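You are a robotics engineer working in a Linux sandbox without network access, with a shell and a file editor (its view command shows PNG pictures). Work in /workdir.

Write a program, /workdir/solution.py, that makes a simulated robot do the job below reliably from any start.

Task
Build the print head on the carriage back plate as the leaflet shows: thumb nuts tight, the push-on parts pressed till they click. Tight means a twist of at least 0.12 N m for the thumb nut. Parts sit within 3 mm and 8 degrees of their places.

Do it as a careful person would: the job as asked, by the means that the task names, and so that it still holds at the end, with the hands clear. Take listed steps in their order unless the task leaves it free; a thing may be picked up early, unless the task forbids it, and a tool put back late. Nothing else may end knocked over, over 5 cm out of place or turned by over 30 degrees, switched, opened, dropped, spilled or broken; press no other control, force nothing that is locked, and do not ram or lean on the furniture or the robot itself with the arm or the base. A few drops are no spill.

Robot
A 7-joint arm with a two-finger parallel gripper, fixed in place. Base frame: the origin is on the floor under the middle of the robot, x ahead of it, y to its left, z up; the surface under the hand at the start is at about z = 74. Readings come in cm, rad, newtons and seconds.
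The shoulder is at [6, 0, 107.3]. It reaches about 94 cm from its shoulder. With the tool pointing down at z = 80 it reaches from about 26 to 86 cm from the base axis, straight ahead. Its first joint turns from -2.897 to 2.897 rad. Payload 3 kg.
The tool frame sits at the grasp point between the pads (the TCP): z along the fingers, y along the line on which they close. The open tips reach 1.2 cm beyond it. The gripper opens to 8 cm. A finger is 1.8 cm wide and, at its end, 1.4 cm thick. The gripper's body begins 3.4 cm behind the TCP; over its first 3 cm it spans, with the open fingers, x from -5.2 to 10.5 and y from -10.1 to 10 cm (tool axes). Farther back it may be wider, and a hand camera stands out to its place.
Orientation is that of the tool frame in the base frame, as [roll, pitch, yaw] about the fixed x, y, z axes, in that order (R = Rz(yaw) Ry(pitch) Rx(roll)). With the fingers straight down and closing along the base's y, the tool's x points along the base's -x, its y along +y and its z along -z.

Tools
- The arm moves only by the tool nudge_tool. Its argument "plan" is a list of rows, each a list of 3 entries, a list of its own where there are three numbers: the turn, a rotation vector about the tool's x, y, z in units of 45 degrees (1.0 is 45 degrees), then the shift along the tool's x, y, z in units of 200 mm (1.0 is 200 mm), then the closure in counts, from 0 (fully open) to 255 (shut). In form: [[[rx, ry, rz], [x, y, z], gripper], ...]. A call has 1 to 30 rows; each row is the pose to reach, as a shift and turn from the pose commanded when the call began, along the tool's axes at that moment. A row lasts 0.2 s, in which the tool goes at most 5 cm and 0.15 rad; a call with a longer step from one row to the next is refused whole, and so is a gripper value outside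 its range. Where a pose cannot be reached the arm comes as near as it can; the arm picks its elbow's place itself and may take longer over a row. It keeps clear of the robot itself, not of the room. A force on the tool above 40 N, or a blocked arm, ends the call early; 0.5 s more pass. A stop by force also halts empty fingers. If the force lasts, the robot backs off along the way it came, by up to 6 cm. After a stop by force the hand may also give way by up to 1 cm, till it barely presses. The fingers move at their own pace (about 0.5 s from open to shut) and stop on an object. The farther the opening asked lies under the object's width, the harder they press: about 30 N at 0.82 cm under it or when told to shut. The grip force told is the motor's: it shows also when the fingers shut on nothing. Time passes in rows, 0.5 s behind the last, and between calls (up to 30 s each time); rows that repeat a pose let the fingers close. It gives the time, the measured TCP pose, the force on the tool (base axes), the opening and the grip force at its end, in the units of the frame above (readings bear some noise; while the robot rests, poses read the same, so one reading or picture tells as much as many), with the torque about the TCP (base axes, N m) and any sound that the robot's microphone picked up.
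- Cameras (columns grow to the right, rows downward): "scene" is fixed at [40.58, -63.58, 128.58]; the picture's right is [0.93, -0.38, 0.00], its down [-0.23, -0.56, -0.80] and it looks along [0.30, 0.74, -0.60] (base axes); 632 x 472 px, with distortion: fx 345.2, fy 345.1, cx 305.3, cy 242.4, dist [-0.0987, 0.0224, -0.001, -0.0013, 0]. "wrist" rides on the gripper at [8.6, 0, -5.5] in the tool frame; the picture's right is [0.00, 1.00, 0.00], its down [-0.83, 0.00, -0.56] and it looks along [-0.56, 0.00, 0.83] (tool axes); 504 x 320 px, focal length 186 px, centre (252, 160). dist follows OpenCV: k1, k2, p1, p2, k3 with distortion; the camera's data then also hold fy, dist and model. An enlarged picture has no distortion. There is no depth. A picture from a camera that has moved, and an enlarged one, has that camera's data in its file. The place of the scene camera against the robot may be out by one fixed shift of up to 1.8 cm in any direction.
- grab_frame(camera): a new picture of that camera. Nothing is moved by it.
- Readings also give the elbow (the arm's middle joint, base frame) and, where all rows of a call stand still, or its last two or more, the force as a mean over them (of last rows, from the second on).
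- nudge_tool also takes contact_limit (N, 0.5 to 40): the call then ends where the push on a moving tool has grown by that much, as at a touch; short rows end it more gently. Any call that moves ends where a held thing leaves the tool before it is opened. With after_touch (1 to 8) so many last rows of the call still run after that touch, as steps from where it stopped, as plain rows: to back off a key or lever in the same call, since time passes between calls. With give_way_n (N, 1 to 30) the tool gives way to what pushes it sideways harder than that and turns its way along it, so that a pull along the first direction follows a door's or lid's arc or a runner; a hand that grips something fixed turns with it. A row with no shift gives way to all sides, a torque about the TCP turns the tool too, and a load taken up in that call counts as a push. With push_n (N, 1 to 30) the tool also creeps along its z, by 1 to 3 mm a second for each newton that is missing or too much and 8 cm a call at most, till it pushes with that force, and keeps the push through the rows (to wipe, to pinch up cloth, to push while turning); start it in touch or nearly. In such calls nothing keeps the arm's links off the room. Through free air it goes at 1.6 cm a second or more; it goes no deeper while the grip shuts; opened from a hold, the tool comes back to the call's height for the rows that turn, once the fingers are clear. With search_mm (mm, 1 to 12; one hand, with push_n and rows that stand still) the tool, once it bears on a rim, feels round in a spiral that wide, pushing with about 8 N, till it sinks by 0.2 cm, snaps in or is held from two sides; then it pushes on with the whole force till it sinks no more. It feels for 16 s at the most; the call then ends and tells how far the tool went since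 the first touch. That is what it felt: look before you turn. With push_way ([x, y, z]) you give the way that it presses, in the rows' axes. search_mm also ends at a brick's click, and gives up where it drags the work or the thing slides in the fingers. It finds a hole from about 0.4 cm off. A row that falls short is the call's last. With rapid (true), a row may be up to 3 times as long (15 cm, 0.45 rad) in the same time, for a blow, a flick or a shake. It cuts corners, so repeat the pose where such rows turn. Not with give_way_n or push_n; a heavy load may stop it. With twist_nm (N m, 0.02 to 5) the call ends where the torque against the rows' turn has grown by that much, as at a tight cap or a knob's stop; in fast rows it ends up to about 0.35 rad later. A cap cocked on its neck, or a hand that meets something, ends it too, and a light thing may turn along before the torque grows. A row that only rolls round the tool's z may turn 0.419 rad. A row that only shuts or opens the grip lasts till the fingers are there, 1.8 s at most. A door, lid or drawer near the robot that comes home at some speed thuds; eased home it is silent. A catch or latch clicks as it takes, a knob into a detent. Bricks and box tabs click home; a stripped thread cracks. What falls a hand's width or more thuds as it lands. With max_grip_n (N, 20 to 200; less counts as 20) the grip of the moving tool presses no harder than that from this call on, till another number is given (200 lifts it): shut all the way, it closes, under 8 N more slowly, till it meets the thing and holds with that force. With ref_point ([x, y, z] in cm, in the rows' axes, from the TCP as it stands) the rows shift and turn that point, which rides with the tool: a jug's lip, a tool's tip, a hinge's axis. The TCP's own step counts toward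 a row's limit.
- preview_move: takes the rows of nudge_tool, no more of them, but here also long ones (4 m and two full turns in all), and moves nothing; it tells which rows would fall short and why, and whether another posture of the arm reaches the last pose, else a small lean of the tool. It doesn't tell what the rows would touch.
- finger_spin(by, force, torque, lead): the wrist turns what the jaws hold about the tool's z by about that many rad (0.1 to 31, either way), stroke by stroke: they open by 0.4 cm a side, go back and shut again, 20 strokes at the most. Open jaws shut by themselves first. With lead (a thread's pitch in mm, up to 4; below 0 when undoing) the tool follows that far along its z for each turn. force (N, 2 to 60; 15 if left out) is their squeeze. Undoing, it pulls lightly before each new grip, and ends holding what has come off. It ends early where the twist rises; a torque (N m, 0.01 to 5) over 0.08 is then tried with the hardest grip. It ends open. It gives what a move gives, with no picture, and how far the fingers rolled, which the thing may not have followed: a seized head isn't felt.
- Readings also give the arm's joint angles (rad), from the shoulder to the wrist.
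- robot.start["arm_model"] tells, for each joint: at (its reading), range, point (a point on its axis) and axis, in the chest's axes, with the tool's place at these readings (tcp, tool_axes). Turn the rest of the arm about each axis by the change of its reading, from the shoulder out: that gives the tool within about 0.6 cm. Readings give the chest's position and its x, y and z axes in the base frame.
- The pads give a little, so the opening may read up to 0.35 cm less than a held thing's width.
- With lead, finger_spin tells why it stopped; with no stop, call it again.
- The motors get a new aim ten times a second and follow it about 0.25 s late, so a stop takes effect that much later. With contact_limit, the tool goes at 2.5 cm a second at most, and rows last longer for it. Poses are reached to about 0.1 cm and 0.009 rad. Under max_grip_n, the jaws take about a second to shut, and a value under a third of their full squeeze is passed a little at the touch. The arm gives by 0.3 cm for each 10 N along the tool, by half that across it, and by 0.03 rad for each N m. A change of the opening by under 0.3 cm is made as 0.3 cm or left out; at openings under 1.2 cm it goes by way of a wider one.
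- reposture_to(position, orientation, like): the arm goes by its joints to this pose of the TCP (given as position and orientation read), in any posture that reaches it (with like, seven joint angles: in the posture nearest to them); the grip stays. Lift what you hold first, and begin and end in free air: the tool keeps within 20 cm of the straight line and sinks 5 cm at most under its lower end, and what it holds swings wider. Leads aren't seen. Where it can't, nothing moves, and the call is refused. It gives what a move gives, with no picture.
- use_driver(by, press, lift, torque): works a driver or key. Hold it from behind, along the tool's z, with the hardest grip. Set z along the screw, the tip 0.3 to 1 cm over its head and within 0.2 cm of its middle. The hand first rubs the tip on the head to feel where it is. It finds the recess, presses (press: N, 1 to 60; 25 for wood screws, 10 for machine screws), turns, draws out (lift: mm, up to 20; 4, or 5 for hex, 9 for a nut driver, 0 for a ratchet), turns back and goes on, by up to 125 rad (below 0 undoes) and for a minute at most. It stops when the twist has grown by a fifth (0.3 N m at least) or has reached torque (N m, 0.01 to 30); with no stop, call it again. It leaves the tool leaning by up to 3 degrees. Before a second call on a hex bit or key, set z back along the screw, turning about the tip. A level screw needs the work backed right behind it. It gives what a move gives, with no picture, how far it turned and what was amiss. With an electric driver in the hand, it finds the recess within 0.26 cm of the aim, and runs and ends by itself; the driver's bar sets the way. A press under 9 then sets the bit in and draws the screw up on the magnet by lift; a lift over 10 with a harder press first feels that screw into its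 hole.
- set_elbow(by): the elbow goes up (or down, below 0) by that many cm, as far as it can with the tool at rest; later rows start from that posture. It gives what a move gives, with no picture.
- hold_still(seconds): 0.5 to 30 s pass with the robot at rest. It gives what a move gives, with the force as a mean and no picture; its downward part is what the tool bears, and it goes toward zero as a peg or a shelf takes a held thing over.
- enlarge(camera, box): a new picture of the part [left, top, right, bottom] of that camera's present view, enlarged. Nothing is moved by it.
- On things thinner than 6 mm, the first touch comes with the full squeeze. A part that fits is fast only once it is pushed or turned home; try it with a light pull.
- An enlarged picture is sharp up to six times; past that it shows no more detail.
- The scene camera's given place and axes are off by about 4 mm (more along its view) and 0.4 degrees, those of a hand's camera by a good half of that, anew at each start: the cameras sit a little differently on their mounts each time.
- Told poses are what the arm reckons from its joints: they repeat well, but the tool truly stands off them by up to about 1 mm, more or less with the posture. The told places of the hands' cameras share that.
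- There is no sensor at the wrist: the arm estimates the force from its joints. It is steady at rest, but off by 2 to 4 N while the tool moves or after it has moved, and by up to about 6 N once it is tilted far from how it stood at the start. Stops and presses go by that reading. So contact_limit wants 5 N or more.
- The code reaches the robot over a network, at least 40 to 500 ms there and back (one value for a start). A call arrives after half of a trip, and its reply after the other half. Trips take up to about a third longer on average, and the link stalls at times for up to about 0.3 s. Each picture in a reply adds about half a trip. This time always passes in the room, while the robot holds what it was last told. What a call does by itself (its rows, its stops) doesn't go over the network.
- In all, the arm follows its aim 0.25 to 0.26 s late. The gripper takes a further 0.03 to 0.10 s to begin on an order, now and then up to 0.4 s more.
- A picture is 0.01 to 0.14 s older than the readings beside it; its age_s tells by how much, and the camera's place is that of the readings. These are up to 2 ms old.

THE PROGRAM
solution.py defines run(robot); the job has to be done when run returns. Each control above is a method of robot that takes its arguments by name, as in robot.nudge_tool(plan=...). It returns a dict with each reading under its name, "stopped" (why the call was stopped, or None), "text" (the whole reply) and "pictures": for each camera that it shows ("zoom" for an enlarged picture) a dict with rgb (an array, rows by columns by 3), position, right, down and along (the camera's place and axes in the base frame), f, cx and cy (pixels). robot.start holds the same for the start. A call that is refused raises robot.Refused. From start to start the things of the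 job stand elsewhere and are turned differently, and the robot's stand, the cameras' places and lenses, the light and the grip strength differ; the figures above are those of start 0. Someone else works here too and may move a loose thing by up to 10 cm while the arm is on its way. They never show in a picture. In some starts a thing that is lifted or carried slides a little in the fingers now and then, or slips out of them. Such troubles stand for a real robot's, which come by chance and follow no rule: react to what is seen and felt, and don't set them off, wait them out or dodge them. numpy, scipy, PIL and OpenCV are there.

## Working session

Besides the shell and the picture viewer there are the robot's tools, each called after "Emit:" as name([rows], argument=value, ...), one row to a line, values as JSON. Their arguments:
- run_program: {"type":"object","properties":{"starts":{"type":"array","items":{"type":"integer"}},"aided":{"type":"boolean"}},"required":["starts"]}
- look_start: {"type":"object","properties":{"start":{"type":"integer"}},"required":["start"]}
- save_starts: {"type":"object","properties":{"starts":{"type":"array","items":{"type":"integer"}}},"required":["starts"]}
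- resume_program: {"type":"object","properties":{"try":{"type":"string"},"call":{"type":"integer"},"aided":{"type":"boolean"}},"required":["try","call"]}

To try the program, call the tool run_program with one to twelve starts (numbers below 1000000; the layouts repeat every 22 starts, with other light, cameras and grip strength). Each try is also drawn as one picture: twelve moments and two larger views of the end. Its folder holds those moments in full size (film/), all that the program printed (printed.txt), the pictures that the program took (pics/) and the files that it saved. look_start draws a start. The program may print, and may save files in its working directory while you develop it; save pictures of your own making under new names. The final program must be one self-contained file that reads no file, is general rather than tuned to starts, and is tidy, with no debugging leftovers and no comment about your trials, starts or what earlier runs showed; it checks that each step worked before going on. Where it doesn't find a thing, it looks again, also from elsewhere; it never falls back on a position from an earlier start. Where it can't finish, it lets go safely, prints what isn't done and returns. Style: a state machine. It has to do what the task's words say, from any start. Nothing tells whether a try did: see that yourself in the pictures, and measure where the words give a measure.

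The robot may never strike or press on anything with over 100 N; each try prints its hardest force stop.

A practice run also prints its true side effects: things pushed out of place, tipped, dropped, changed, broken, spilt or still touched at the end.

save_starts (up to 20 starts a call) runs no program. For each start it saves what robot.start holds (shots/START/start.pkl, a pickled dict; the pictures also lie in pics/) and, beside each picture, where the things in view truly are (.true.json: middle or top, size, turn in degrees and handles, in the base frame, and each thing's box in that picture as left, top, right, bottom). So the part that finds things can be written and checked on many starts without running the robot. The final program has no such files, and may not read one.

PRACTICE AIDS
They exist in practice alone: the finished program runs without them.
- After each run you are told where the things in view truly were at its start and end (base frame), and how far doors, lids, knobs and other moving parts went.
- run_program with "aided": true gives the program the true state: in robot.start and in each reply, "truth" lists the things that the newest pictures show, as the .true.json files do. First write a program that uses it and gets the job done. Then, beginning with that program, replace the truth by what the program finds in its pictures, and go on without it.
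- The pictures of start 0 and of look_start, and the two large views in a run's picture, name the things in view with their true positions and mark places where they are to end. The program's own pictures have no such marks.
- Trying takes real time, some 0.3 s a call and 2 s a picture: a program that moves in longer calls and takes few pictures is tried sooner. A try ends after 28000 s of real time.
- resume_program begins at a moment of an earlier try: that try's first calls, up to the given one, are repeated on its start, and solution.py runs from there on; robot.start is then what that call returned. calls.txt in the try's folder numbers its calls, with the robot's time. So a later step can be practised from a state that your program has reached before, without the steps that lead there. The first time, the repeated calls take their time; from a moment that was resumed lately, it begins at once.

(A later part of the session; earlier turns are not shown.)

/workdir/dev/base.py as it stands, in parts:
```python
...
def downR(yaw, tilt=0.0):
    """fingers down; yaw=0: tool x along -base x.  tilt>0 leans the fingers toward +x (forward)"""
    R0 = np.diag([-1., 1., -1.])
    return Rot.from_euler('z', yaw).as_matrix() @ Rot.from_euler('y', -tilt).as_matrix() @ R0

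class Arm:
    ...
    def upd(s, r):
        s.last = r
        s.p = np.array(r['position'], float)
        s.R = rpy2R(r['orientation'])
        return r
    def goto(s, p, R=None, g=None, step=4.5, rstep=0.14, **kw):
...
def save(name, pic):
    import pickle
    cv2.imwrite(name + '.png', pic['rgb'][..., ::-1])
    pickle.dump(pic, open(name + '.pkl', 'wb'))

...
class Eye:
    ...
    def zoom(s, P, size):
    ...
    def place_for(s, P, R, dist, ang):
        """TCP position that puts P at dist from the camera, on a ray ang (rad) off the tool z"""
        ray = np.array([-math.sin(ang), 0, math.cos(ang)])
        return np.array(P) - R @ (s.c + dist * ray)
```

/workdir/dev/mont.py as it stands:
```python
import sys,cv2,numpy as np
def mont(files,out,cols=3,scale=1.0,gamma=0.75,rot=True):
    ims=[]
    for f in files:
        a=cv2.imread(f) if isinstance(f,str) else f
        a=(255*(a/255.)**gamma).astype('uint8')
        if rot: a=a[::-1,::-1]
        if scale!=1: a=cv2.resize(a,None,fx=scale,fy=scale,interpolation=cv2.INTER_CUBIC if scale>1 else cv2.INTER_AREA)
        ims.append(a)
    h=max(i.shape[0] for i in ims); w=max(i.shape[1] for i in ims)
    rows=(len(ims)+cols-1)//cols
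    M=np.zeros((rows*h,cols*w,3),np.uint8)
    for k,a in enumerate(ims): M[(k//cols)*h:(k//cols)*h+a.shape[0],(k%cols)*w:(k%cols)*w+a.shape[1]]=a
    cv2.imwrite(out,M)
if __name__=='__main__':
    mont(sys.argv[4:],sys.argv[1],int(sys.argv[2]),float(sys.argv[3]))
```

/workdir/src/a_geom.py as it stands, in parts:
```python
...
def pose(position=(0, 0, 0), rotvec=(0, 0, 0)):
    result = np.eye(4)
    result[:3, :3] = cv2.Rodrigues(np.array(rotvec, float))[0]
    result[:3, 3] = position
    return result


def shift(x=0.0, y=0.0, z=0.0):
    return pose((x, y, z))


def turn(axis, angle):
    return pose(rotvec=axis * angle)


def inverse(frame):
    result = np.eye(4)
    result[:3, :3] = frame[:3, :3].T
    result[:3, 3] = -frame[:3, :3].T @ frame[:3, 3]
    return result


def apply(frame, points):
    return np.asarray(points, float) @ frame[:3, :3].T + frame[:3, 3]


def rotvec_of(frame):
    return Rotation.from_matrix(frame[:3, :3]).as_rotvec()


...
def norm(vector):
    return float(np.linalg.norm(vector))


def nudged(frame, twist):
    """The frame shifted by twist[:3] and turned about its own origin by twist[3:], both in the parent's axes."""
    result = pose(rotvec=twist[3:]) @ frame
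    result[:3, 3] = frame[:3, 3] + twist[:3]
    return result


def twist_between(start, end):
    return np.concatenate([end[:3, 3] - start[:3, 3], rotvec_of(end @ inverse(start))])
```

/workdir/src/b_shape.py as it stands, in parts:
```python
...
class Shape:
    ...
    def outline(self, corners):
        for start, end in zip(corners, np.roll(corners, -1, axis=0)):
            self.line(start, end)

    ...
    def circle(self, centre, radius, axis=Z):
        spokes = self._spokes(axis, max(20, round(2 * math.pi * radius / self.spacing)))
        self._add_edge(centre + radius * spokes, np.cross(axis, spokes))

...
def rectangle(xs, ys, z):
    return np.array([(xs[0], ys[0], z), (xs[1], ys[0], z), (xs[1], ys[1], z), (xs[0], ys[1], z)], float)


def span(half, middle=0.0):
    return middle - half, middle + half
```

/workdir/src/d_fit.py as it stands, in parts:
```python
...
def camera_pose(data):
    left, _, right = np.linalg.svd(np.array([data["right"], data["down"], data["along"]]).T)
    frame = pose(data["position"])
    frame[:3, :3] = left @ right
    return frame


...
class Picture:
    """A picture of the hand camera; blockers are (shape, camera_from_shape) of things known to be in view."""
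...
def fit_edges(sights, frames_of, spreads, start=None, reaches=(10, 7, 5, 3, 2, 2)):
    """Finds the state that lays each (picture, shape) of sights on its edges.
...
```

View /workdir/pics/a.png

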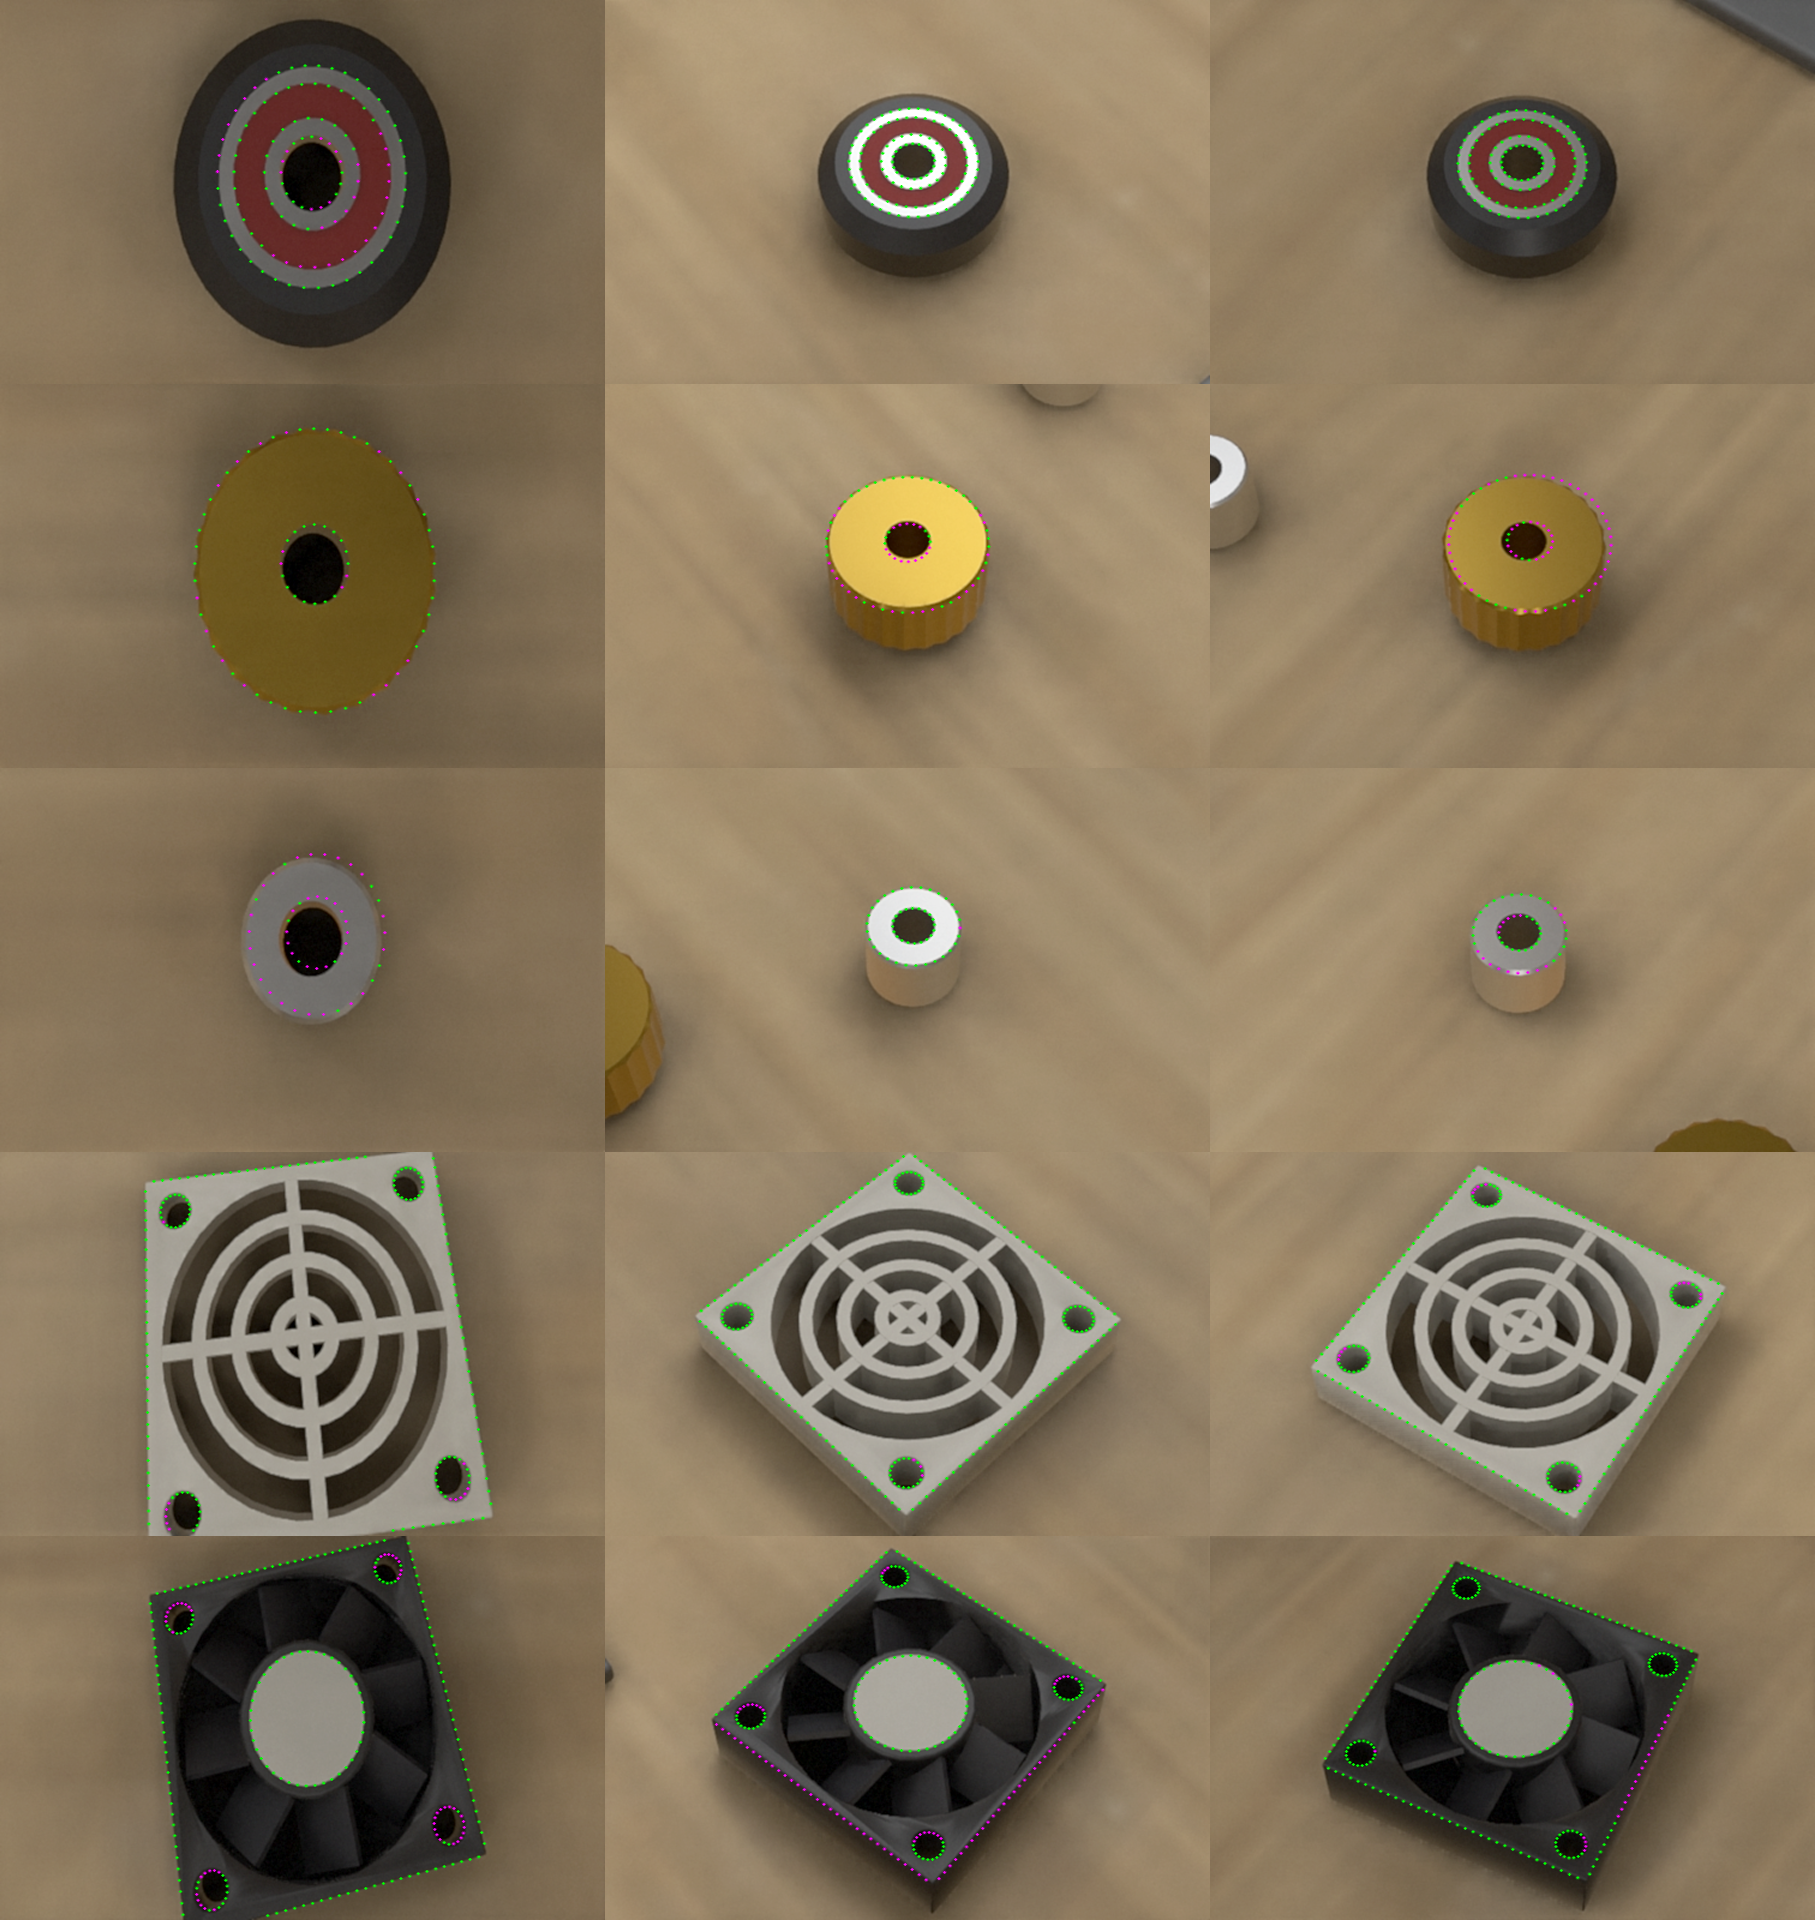

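```bash
cd /workdir; cat dev/base.py > solution.py; cat >> solution.py <<'E'

def run(robot):
    a = Arm(robot); e = Eye(robot, a)
    def pr(tag,p,R):
        print(tag,'err mm',((a.p-p)*10).round(1),'mrad',(Rot.from_matrix(a.R@R.T).as_rotvec()*1000).round(0),a.last['ft_force'])
    P=[63.9,29.5,75]
    R=downR(0.5); p=e.place_for(P,R,14,0.6)
    a.goto(p,R); pr('first',p,R)
    for k in range(4):
        q=e.zoom(P,3); save(f's{k}',q); print(q['position'],q['along'],q['age_s'])
        if k>0: a.upd(robot.hold_still(seconds=0.5)); pr('hold',p,R)
    for k in range(3):
        a.goto(p,R); pr('again',p,R)
    for d in ([.02,0,0],[.04,0,0],[.04,.03,0],[0,0,0],[0,0,-1],[0,0,-3],[0,0,0]):
        a.goto(p+d,R); pr(str(d),p+d,R)
    def shot(n,P,size,dist,yaw,ang,tilt=0):
        R=downR(yaw,tilt); p=e.place_for(P,R,dist,ang); a.goto(p,R); a.upd(robot.hold_still(seconds=0.5)); save(n,e.zoom(P,size))
    for k,yaw in enumerate([-1.5,-.75,0,.75,1.5]):
        shot(f'jig{k}',[61,17,75.5],15,24,yaw,math.asin(8.5/24))
    for k,yaw in enumerate([-1.2,0,1.2]):
        for j,P in enumerate([[64.3,21.4,76.3],[56.8,11.4,76.3]]):
            shot(f'stud{j}{k}',P,4,15,yaw,0.75)
    for k,yaw in enumerate([-1.5,-.28,1.3]):
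        shot(f'plate{k}',[61.5,-7.8,75],13,20,yaw,0.4)
        for j,P in enumerate([[64.7,-8.7,75.3],[61.9,-7.9,75.3],[58,-6.8,75.3]]):
            save(f'peg{j}{k}',e.zoom(P,3))
    for k,(yaw,ang) in enumerate([(0,0.1),(1.1,0.6),(-1.1,0.6)]):
        shot(f'yel{k}',[75.8,-10.3,75],4,20,yaw,ang)
        save(f'gre{k}',e.zoom([82.7,-11,75],4))
    R=downR(0); a.goto([45,-10,85],R)
    for k,g in enumerate([0,100,190,255]):
        a.upd(robot.nudge_tool(plan=[[[0,0,0],[0,0,0],g]]*3)); a.g=g; print(g,a.last['gripper_width'],a.last['grasp_force'])
        for j,sg in enumerate((-1,1)):
            save(f'fin{k}{j}',e.zoom(a.p+[0,sg*(a.last['gripper_width']/2+.5),0],3))
    save('finall',e.zoom(a.p,30))
    a.goto([52,-30,108],downR(1.57-0.38),g=0)
    for k,yaw in enumerate([1.57-0.38,-0.38,-1.57-0.38]):
        a.goto([52,-30,105],downR(yaw))
        q=robot.enlarge(camera='scene',box=[150,60,460,300])['pictures']['zoom']; q['tcp']=a.p; q['toolR']=a.R; save(f'hand{k}',q)
E
```

```text
(no output)
```

Emit:
run_program(starts=[0])

```text
start 0: the program crashed; ended at 89 s after 95 calls; force stops 0; side effects: none; picture: runs/007_start0/film.png
truly, at the start (base frame, cm): wheel spacer middle [65.1, 37.4, 74.5], turned 125.0 degrees; carriage wheel middle [71.0, 15.3, 74.5], turned 64.0 degrees; wheel spacer middle [50.1, 25.6, 74.5], turned -38.0 degrees; carriage wheel middle [70.8, 36.2, 74.5], turned -80.0 degrees; carriage wheel middle [63.9, 29.5, 74.5], turned -84.0 degrees; wheel spacer middle [51.2, 7.8, 74.5], turned -139.0 degrees; carriage wheel middle [68.6, 19.9, 74.5], turned -171.0 degrees; carriage front plate middle [61.5, -7.8, 75.4], turned -106.0 degrees; hot end middle [76.7, 2.1, 75.1], turned -21.0 degrees; hot end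 fan middle [69.0, 4.1, 74.5], turned 12.0 degrees; thumb nut middle [61.0, 35.8, 74.6], turned -86.0 degrees; thumb nut middle [46.1, 27.1, 74.6], turned 101.0 degrees; thumb nut middle [75.8, 12.3, 74.6], turned -102.0 degrees; thumb nut middle [74.1, 42.4, 74.6], turned 163.0 degrees; hot end clamp middle [75.4, 26.8, 74.5], turned 32.0 degrees; fan shroud middle [76.5, 17.4, 76.3], turned -87.0 degrees
truly, at the end (base frame, cm): carriage wheel middle [71.0, 15.3, 74.5], turned 64.0 degrees; carriage wheel middle [70.8, 36.2, 74.5], turned -80.0 degrees; wheel spacer middle [72.0, 11.0, 74.5], turned -152.0 degrees; carriage wheel middle [63.9, 29.5, 74.5], turned -84.0 degrees; wheel spacer middle [51.2, 7.8, 74.5], turned -139.0 degrees; carriage wheel middle [68.6, 19.9, 74.5], turned -171.0 degrees; carriage front plate middle [61.5, -7.8, 75.4], turned -106.0 degrees; hot end middle [76.7, 2.1, 75.1], turned -21.0 degrees; hot end fan middle [69.0, 4.1, 74.5], turned 12.0 degrees; thumb nut middle [61.0, 35.8, 74.6], turned -86.0 degrees; thumb nut middle [75.8, 12.3, 74.6], turned -102.0 degrees; thumb nut middle [74.1, 42.4, 74.6], turned 163.0 degrees; hot end clamp middle [75.4, 26.8, 74.5], turned 32.0 degrees; fan shroud middle [76.5, 17.4, 76.3], turned -87.0 degrees; fan guard middle [40.6, 18.2, 74.4], turned -84.0 degrees; yellow air duct middle [76.0, -10.5, 75.1], turned -17.0 degrees
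first err mm [ 0.5 -0.6  0.7] mrad [2. 3. 2.] [-0.4, -0.5, 0.1]
[57.03 25.58 86.66] [ 0.4907  0.2702 -0.8284] 0.038
[57.03 25.58 86.66] [ 0.4907  0.2702 -0.8284] 0.038
hold err mm [ 0.5 -0.6  0.6] mrad [2. 3. 2.] [-0.4, -0.6, 0.1]
[57.02 25.58 86.65] [ 0.4906  0.2701 -0.8285] 0.016
hold err mm [ 0.5 -0.6  0.6] mrad [2. 3. 2.] [-0.4, -0.6, 0.1]
[57.02 25.58 86.66] [ 0.4906  0.2701 -0.8285] 0.017
hold err mm [ 0.5 -0.6  0.6] mrad [2. 3. 2.] [-0.4, -0.5, 0.1]
again err mm [-1.   0.4 -1.1] mrad [-1. -5.  2.] [0.3, -0.1, 0.8]
again err mm [ 0.4 -0.4  0.2] mrad [1. 5. 1.] [0.3, 0.0, 0.8]
again err mm [-0.1  1.2  0.2] mrad [-2. -4. -8.] [0.2, -0.1, 0.8]
[0.02, 0, 0] err mm [ 0.2 -0.4  0.1] mrad [2. 3. 2.] [-0.6, -0.1, 0.6]
[0.04, 0, 0] err mm [-0.2 -0.   0.3] mrad [-2. -4.  1.] [-0.2, -0.5, 0.3]
[0.04, 0.03, 0] err mm [-0.1 -0.7 -0.8] mrad [1. 5. 1.] [-0.3, -0.1, 0.5]
[0, 0, 0] err mm [0.1 0.1 0.7] mrad [-2. -4.  1.] [-0.4, -0.2, 0.3]
[0, 0, -1] err mm [-0.2  0.1 -0.4] mrad [2. 3. 1.] [1.2, 0.2, -0.4]
[0, 0, -3] err mm [0.4 0.6 0.9] mrad [-1. -6.  1.] [0.1, -0.4, 0.8]
[0, 0, 0] err mm [-0.3 -0.3 -0.8] mrad [-5.  5.  1.] [0.2, 0.2, 0.8]
0 8.01 0.1
100 4.9 0.0
190 2.01 0.1
255 0.0 23.4
Traceback (most recent call last):
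  File "solution.py", line 120, in run
    save('finall',e.zoom(a.p,30))
                  ~~~~~~^^^^^^^^
  File "solution.py", line 77, in zoom
    r = s.r.enlarge(camera='wrist', box=[u - w / 2, v - h / 2, u + w / 2, v + h / 2])
Refused: -440.5212936678205 is not a number from 0 to 504
```

```bash
cd /workdir; cat src/a_geom.py > solution.py; cat >> solution.py <<'E'

def tp(r):
    T=pose(r['position']); T[:3,:3]=Rotation.from_euler('xyz',r['orientation']).as_matrix(); return T
class A:
    def __init__(s,robot): s.r=robot; s.cmd=tp(robot.start); s.g=0
    def go(s,T,n=None,hold=0,**kw):
        d=inverse(s.cmd)@T; rv=rotvec_of(d); t=d[:3,3]
        n=n or max(1,math.ceil(norm(t)/4.5),math.ceil(norm(rv)/.14))
        plan=[[list(rv*min(k,n)/n/(math.pi/4)),list(t*min(k,n)/n/20),s.g] for k in range(1,n+1+hold)]
        s.last=s.r.nudge_tool(plan=plan,**kw); s.cmd=T; s.T=tp(s.last)
        e=twist_between(T,s.T); return ' '.join(f'{v:5.1f}' for v in e[:3]*10)+' |'+' '.join(f'{v:3.0f}' for v in e[3:]*1000)
def run(robot):
    a=A(robot); D=pose(rotvec=Y*math.pi)
    B=shift(55,-5,90)@turn(Z,.4)@D
    print('far',a.go(B))
    print('same',a.go(B)); print('same x5',a.go(B,hold=5))
    for n,hold,kw in ((1,0,{}),(1,4,{}),(10,0,{}),(25,0,{}),(1,0,dict(contact_limit=8))):
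        a.go(B)
        print('n',n,hold,kw)
        for z in (-2,-3,-3.2,-3.4,-4.5): print('   ',z,a.go(shift(z=z)@B,n,hold,**kw),a.last['time_s'])
    print('small')
    for x in (0,.01,.02,.03,.05,.07,.1,.07,.05,.03,0,-.03): print('   ',x,a.go(shift(x,0,-4.5)@B))
    for y in (.02,.04,.06,.1,.06,.02,-.02): print('  y',y,a.go(shift(0,y,-4.5)@B))
E
```

```text
(no output)
```

Emit:
run_program(starts=[0])

```text
start 0: the program ran to its end; ended at 80 s after 52 calls; force stops 0; side effects: none; picture: runs/008_start0/film.png
truly, at the start (base frame, cm): wheel spacer middle [65.1, 37.4, 74.5], turned 125.0 degrees; carriage wheel middle [71.0, 15.3, 74.5], turned 64.0 degrees; wheel spacer middle [50.1, 25.6, 74.5], turned -38.0 degrees; carriage wheel middle [70.8, 36.2, 74.5], turned -80.0 degrees; carriage wheel middle [63.9, 29.5, 74.5], turned -84.0 degrees; wheel spacer middle [51.2, 7.8, 74.5], turned -139.0 degrees; carriage wheel middle [68.6, 19.9, 74.5], turned -171.0 degrees; carriage front plate middle [61.5, -7.8, 75.4], turned -106.0 degrees; hot end middle [76.7, 2.1, 75.1], turned -21.0 degrees; hot end fan middle [69.0, 4.1, 74.5], turned 12.0 degrees; thumb nut middle [61.0, 35.8, 74.6], turned -86.0 degrees; thumb nut middle [46.1, 27.1, 74.6], turned 101.0 degrees; thumb nut middle [75.8, 12.3, 74.6], turned -102.0 degrees; thumb nut middle [74.1, 42.4, 74.6], turned 163.0 degrees; hot end clamp middle [75.4, 26.8, 74.5], turned 32.0 degrees; fan shroud middle [76.5, 17.4, 76.3], turned -87.0 degrees
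truly, at the end (base frame, cm): wheel spacer middle [65.1, 37.4, 74.5], turned 125.0 degrees; carriage wheel middle [71.0, 15.3, 74.5], turned 64.0 degrees; wheel spacer middle [50.1, 25.6, 74.5], turned -38.0 degrees; wheel spacer middle [72.0, 11.0, 74.5], turned -152.0 degrees; carriage wheel middle [63.9, 29.5, 74.5], turned -84.0 degrees; wheel spacer middle [51.2, 7.8, 74.5], turned -139.0 degrees; carriage front plate middle [61.5, -7.8, 75.4], turned -106.0 degrees; hot end middle [76.7, 2.1, 75.1], turned -21.0 degrees; hot end fan middle [69.0, 4.1, 74.5], turned 12.0 degrees; thumb nut middle [61.0, 35.8, 74.6], turned -86.0 degrees; thumb nut middle [46.1, 27.1, 74.6], turned 101.0 degrees; thumb nut middle [75.8, 12.3, 74.6], turned -102.0 degrees; hot end clamp middle [75.4, 26.8, 74.5], turned 32.0 degrees; fan shroud middle [76.5, 17.4, 76.3], turned -87.0 degrees; fan guard middle [40.6, 18.2, 74.4], turned -84.0 degrees; yellow air duct middle [76.0, -10.5, 75.1], turned -17.0 degrees
far  -0.3   0.0   0.0 | -0   4   4
same  -0.4   0.0  -0.2 |  1   2   4
same x5  -0.4   0.0  -0.2 |  1   2   4
n 1 0 {}
    -2   0.0   0.0  -0.1 |  1   2   4 5.7
    -3   0.1  -0.3   0.1 |  1   2   2 6.4
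    -3.2   0.0  -0.2   0.0 |  1   2   4 7.2
    -3.4  -0.1  -0.1   0.0 |  1   2   4 8.0
    -4.5   0.1  -0.3   0.2 |  1   2   4 8.8
n 1 4 {}
    -2  -0.4  -0.5   0.2 |  1   2   4 11.1
    -3  -0.4  -0.5   0.0 |  1   2   4 12.7
    -3.2  -0.5  -0.4   0.0 |  1   2   4 14.3
    -3.4  -0.3  -0.6  -0.4 |  1   2   4 15.8
    -4.5  -0.5  -0.4   0.5 |  1   2   4 17.4
n 10 0 {}
    -2  -0.2  -0.6  -0.5 |  1   2   4 20.8
    -3   0.0  -0.8  -0.4 |  1   2   4 23.3
    -3.2  -1.2  -0.3  -0.4 |  1   2   4 25.9
    -3.4  -0.8  -0.4  -0.6 |  1   2   4 28.5
    -4.5  -0.4  -0.6  -0.4 |  1   2   4 31.1
n 25 0 {}
    -2   0.2  -0.3  -0.3 |  1   2   4 37.4
    -3  -0.1  -0.2  -0.1 |  1   2   4 43.0
    -3.2  -0.1  -0.3  -0.1 |  1   2   4 48.6
    -3.4   0.1  -0.3  -0.2 |  1   2   4 54.1
    -4.5  -0.2  -0.2   0.4 |  1   2   4 59.7
n 1 0 {'contact_limit': 8}
    -2  -0.2  -0.7   0.3 |  1   2   4 61.9
    -3   0.0  -0.6  -0.4 |  1   2   4 62.9
    -3.2  -0.2  -0.5  -0.4 |  1   2   4 63.6
    -3.4  -0.3  -0.5  -0.4 |  1   2   4 64.4
    -4.5  -0.1  -0.4  -0.3 |  1   2   4 65.4
small
    0  -0.2  -0.4  -0.2 |  1   2   4
    0.01  -0.3  -0.4  -0.2 |  1   2   4
    0.02  -0.4  -0.4  -0.2 |  1   2   4
    0.03  -0.5  -0.4  -0.2 |  1   2   4
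    0.05  -0.7  -0.4  -0.2 |  1   2   4
    0.07  -0.9  -0.4  -0.2 |  1   2   4
    0.1   0.2   0.2  -0.5 |  1   2   4
    0.07   0.5   0.1  -0.5 |  1   2   4
    0.05  -0.2  -0.3  -0.4 |  1   2   4
    0.03   0.0  -0.2  -0.5 |  1   2   4
    0   0.3  -0.2  -0.5 |  1   2   4
    -0.03  -0.4   0.4  -0.3 |  1   2   4
  y 0.02  -0.6   0.1  -0.3 |  1   2   4
  y 0.04  -0.6  -0.1  -0.3 |  1   2   4
  y 0.06  -0.6  -0.3  -0.3 |  1   2   4
  y 0.1  -0.1   0.2  -0.3 |  1   2   4
  y 0.06  -0.6  -0.2  -0.5 |  1   2   4
  y 0.02  -0.6   0.2  -0.4 |  1   2   4
  y -0.02  -0.6   0.7  -0.5 |  1   2   4
```

```bash
cd /workdir; cat src/a_geom.py src/b_shape.py src/d_fit.py > solution.py; cat >> solution.py <<'E'

def tp(r):
    T=pose(r['position']); T[:3,:3]=Rotation.from_euler('xyz',r['orientation']).as_matrix(); return T
class A:
    def __init__(s,robot): s.r=robot; s.cmd=tp(robot.start); s.g=0
    def go(s,T,n=None,hold=0,**kw):
        d=inverse(s.cmd)@T; rv=rotvec_of(d); t=d[:3,3]
        n=n or max(1,math.ceil(norm(t)/4.5),math.ceil(norm(rv)/.14))
        plan=[[list(rv*min(k,n)/n/(math.pi/4)),list(t*min(k,n)/n/20),s.g] for k in range(1,n+1+hold)]
        s.last=s.r.nudge_tool(plan=plan,**kw); s.cmd=T; s.T=tp(s.last)
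def fm(e): return ' '.join(f'{v:5.2f}' for v in e[:3]*10)+' |'+' '.join(f'{v:4.1f}' for v in e[3:]*1000)
def run(robot):
    a=A(robot); D=pose(rotvec=Y*math.pi)
    told=inverse(a.cmd)@camera_pose(robot.start['pictures']['wrist'])
    s=Shape(); s.outline(rectangle(span(2),span(2),.8))
    for x in(-1.6,1.6):
        for y in(-1.6,1.6): s.circle(np.array([x,y,.8]),.2)
    G=pose([40.66,18.2,73.97],Z*math.radians(-84))
    B=shift(40.6,18.2,81)@D
    def step(tag,T,**kw):
        a.go(T,**kw)
        q=apply(inverse(T@told),G[:3,3]+Z*.8); u,v=252+186.1*q[0]/q[2],160+186.1*q[1]/q[2]
        d=robot.enlarge(camera='wrist',box=[u-56,v-35.5,u+56,v+35.5])['pictures']['zoom']
        C=camera_pose(d); p=Picture(d,T,told)
        f=fit_edges([(p,s)],lambda x:[inverse(p.camera)@nudged(G,np.r_[x[:2],0,0,0,x[2]])],[.3,.3,.1],reaches=(12,10,7,5,3,2,2))
        print(f'{tag:8}','read',fm(twist_between(T,a.T)),' pic',fm(twist_between(T,C@inverse(told))),' seen',(-f.state*[10,10,1000]).round(2),round(f.share,2))
    step('far',B); step('same',B)
    for x in (.02,.04,.06,.08,.1,.08,.06,.04,0,-.04): step(f'x{x}',shift(x)@B)
    for y in (.02,.04,.06,.1,.06,.02,-.02): step(f'y{y}',shift(0,y)@B)
    for r in (.002,.004,.006,.008,.004,0): step(f'ry{r}',B@turn(Y,r))
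    for r in (.002,.004,.006,.008,.004,0): step(f'rz{r}',B@turn(Z,r))
    for z in (-1,-2,-3,-4,0): step(f'z{z}',shift(z=z)@B)
E
```

```text
(no output)
```

Emit:
run_program(starts=[0])

```text
start 0: the program ran to its end; ended at 36 s after 72 calls; force stops 0; side effects: none; picture: runs/009_start0/film.png
truly, at the start (base frame, cm): wheel spacer middle [65.1, 37.4, 74.5], turned 125.0 degrees; carriage wheel middle [71.0, 15.3, 74.5], turned 64.0 degrees; wheel spacer middle [50.1, 25.6, 74.5], turned -38.0 degrees; carriage wheel middle [70.8, 36.2, 74.5], turned -80.0 degrees; carriage wheel middle [63.9, 29.5, 74.5], turned -84.0 degrees; wheel spacer middle [51.2, 7.8, 74.5], turned -139.0 degrees; carriage wheel middle [68.6, 19.9, 74.5], turned -171.0 degrees; carriage front plate middle [61.5, -7.8, 75.4], turned -106.0 degrees; hot end middle [76.7, 2.1, 75.1], turned -21.0 degrees; hot end fan middle [69.0, 4.1, 74.5], turned 12.0 degrees; thumb nut middle [61.0, 35.8, 74.6], turned -86.0 degrees; thumb nut middle [46.1, 27.1, 74.6], turned 101.0 degrees; thumb nut middle [75.8, 12.3, 74.6], turned -102.0 degrees; thumb nut middle [74.1, 42.4, 74.6], turned 163.0 degrees; hot end clamp middle [75.4, 26.8, 74.5], turned 32.0 degrees; fan shroud middle [76.5, 17.4, 76.3], turned -87.0 degrees
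truly, at the end (base frame, cm): carriage wheel middle [71.0, 15.3, 74.5], turned 64.0 degrees; wheel spacer middle [50.1, 25.6, 74.5], turned -38.0 degrees; carriage wheel middle [70.8, 36.2, 74.5], turned -80.0 degrees; wheel spacer middle [72.0, 11.0, 74.5], turned -152.0 degrees; carriage wheel middle [63.9, 29.5, 74.5], turned -84.0 degrees; carriage wheel middle [68.6, 19.9, 74.5], turned -171.0 degrees; carriage front plate middle [61.5, -7.8, 75.4], turned -106.0 degrees; hot end middle [76.7, 2.1, 75.1], turned -21.0 degrees; hot end fan middle [69.0, 4.1, 74.5], turned 12.0 degrees; thumb nut middle [61.0, 35.8, 74.6], turned -86.0 degrees; thumb nut middle [46.1, 27.1, 74.6], turned 101.0 degrees; thumb nut middle [75.8, 12.3, 74.6], turned -102.0 degrees; thumb nut middle [74.1, 42.4, 74.6], turned 163.0 degrees; hot end clamp middle [75.4, 26.8, 74.5], turned 32.0 degrees; fan shroud middle [76.5, 17.4, 76.3], turned -87.0 degrees; fan guard middle [33.9, 15.9, 74.4], turned -87.0 degrees
-0.74  0.02 -0.49] 0.99
y0.1     read -0.60 -0.30  0.20 |-0.6 -0.0  1.6  pic -0.46 -0.69  0.16 |-0.6 -0.7  1.7  seen [-0.73 -0.39 -0.99] 1.0
y0.06    read -0.60  0.10  0.20 |-0.6 -0.0  1.6  pic -0.46 -0.29  0.16 |-0.6 -0.7  1.7  seen [-0.74  0.02 -0.59] 0.99
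y0.02    read -0.60  0.50  0.20 |-0.6 -0.0  1.6  pic -0.46  0.11  0.16 |-0.6 -0.7  1.7  seen [-0.74  0.4  -0.24] 1.0
y-0.02   read -0.60  0.90  0.20 |-0.6 -0.0  1.6  pic -0.46  0.51  0.16 |-0.6 -0.7  1.7  seen [-0.75  0.8  -0.73] 0.99
ry0.002  read -0.60  0.70  0.20 |-0.6 -2.0  1.6  pic -0.46  0.31  0.16 |-0.6 -2.7  1.7  seen [-0.61  0.61 -1.15] 0.98
ry0.004  read -0.60  0.70  0.20 |-0.6 -4.0  1.6  pic -0.46  0.31  0.16 |-0.6 -4.7  1.7  seen [-0.54  0.6  -1.13] 0.99
ry0.006  read -0.60  0.70  0.20 |-0.6 -6.0  1.6  pic -0.46  0.31  0.16 |-0.6 -6.7  1.7  seen [-0.43  0.6  -1.08] 0.97
ry0.008  read -0.40  0.70  0.20 | 3.6  1.0  1.6  pic -0.33  0.13  0.45 | 2.9 -0.2  2.0  seen [-0.59  0.8  -1.03] 0.99
ry0.004  read -0.50  0.60  0.20 | 3.6  5.0  1.6  pic -0.33  0.12  0.45 | 2.8  3.8  2.0  seen [-0.85  0.79 -1.57] 0.99
ry0      read -0.60  0.70  0.20 | 0.6  0.0  1.6  pic -0.57  0.31  0.34 |-0.6 -0.5  1.8  seen [-0.75  0.63 -0.86] 0.99
rz0.002  read -0.50  0.70  0.20 | 0.6 -0.0  3.6  pic -0.57  0.31  0.34 |-0.5 -0.5  3.7  seen [-0.7   0.62  1.14] 0.99
rz0.004  read -0.60  0.70  0.20 |-0.6  0.0 -2.6  pic -0.28  0.49  0.22 |-0.4 -0.3 -2.9  seen [-0.71  0.67 -5.29] 0.99
rz0.006  read -0.50  0.70  0.20 |-0.6  0.0 -0.6  pic -0.28  0.49  0.22 |-0.4 -0.3 -0.9  seen [-0.69  0.64 -3.29] 0.99
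rz0.008  read -0.50  0.70  0.20 |-0.6  0.0  1.4  pic -0.28  0.49  0.22 |-0.4 -0.3  1.1  seen [-0.69  0.64 -1.32] 0.99
rz0.004  read -0.50  0.70  0.20 |-0.6  0.0 -2.6  pic -0.28  0.49  0.22 |-0.4 -0.3 -2.9  seen [-0.68  0.64 -5.43] 0.99
rz0      read -0.50  0.60  0.30 |-0.6 -0.0  1.6  pic -0.39  0.30  0.12 |-0.9 -0.2  1.8  seen [-0.66  0.58 -0.71] 0.99
z-1      read -0.60 -0.30 -0.10 |-0.6 -0.0  1.6  pic -0.27 -0.20 -0.06 |-0.7 -0.5  1.7  seen [-0.71  1.32 13.81] 0.14
z-2      read -0.60 -0.10 -0.40 |-0.6 -0.0  1.6  pic -0.61 -0.03 -0.32 |-0.5  0.2  2.4  seen [ 1.27 -1.17 51.94] 0.07
z-3      read -0.50  0.00  0.30 |-0.6 -0.0  1.6  pic -0.58 -0.26  0.42 |-0.4 -0.3  2.0  seen [ 0.37  1.15 10.02] 0.04
z-4      read -0.60 -0.10 -0.30 |-0.6 -0.0  1.6  pic -0.40 -0.12 -0.30 |-0.3 -0.0  2.3  seen [ 0.11  0.61 29.31] 0.03
z0       read -0.50 -0.60  0.30 |-0.6 -2.0  1.6  pic -0.13 -0.67  0.61 |-0.1 -1.4  1.6  seen [ 0.91  0.09 61.57] 0.06
```

```bash
cd /workdir; head -16 runs/009_start0/printed.txt; python3 dev/mont.py pics/a.png 3 1.2 runs/007_start0/{jig0,jig2,jig4,stud00,stud01,stud12,peg00,peg01,peg02,peg10,peg20,peg21}.png;  python3 dev/mont.py pics/b.png 4 0.9 runs/007_start0/{yel0,yel1,yel2,gre0,gre1,gre2,fin00,fin01,fin20,fin21,fin30}.png
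```

```text
far      read  0.60 -0.80 -0.10 |-0.6 -0.0  1.6  pic  0.70 -0.92  0.20 |-0.6 -0.0  1.4  seen [ 0.23 -0.54 -1.17] 0.98
same     read -0.70 -0.40  0.00 |-0.6 -0.0  1.6  pic -0.49 -0.58  0.01 |-0.7 -0.1  1.9  seen [-0.9  -0.16 -0.72] 0.98
x0.02    read -0.80 -0.40  0.10 |-0.6 -0.0  1.6  pic -0.59 -0.49  0.11 |-0.6 -0.1  1.8  seen [-0.95 -0.15 -0.84] 0.98
x0.04    read -1.00 -0.40  0.10 |-0.6 -0.0  1.6  pic -0.80 -0.49  0.11 |-0.6 -0.1  1.8  seen [-1.17 -0.16 -0.57] 0.98
x0.06    read -0.30 -0.10  0.30 |-0.6 -0.0  1.6  pic -0.10 -0.19  0.19 |-0.5  0.1  1.7  seen [-0.45  0.23 -0.6 ] 0.98
x0.08    read -0.40 -0.10  0.30 |-0.6 -0.0  1.6  pic -0.30 -0.09  0.20 |-0.5 -0.1  1.7  seen [-0.59  0.24 -0.99] 0.99
x0.1     read -0.70 -0.10  0.30 |-0.6 -0.0  1.6  pic -0.50 -0.09  0.20 |-0.5 -0.1  1.7  seen [-0.82  0.24 -0.74] 0.99
x0.08    read -0.50 -0.10  0.30 |-0.6 -0.0  1.6  pic -0.30 -0.19  0.20 |-0.5 -0.1  1.7  seen [-0.62  0.23 -0.92] 1.0
x0.06    read -0.20 -0.10  0.30 |-0.6 -0.0  1.6  pic -0.10 -0.09  0.20 |-0.5 -0.1  1.7  seen [-0.41  0.24 -0.87] 1.0
x0.04    read -0.10 -0.10  0.30 |-0.6 -0.0  1.6  pic  0.10 -0.09  0.20 |-0.5 -0.1  1.7  seen [-0.22  0.24 -0.63] 1.0
x0       read  0.30 -0.10  0.30 |-0.6 -0.0  1.6  pic  0.50 -0.09  0.20 |-0.5 -0.1  1.6  seen [ 0.18  0.24 -1.13] 0.99
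x-0.04   read -0.30  0.70  0.20 |-0.6 -0.0  1.6  pic -0.06  0.32  0.16 |-0.6 -0.7  1.9  seen [-0.41  0.63 -0.91] 0.99
y0.02    read -0.60  0.50  0.20 |-0.6 -0.0  1.6  pic -0.46  0.11  0.16 |-0.6 -0.7  1.7  seen [-0.73  0.42 -0.15] 0.99
y0.04    read -0.60  0.30  0.20 |-0.6 -0.0  1.6  pic -0.46 -0.09  0.16 |-0.6 -0.7  1.7  seen [-0.73  0.2  -0.9 ] 1.0
y0.06    read -0.60  0.10  0.20 |-0.6 -0.0  1.6  pic -0.46 -0.29  0.16 |-0.6 -0.7  1.7  seen [-0.74  0.02 -0.49] 0.99
y0.1     read -0.60 -0.30  0.20 |-0.6 -0.0  1.6  pic -0.46 -0.69  0.16 |-0.6 -0.7  1.7  seen [-0.73 -0.39 -0.99] 1.0
```

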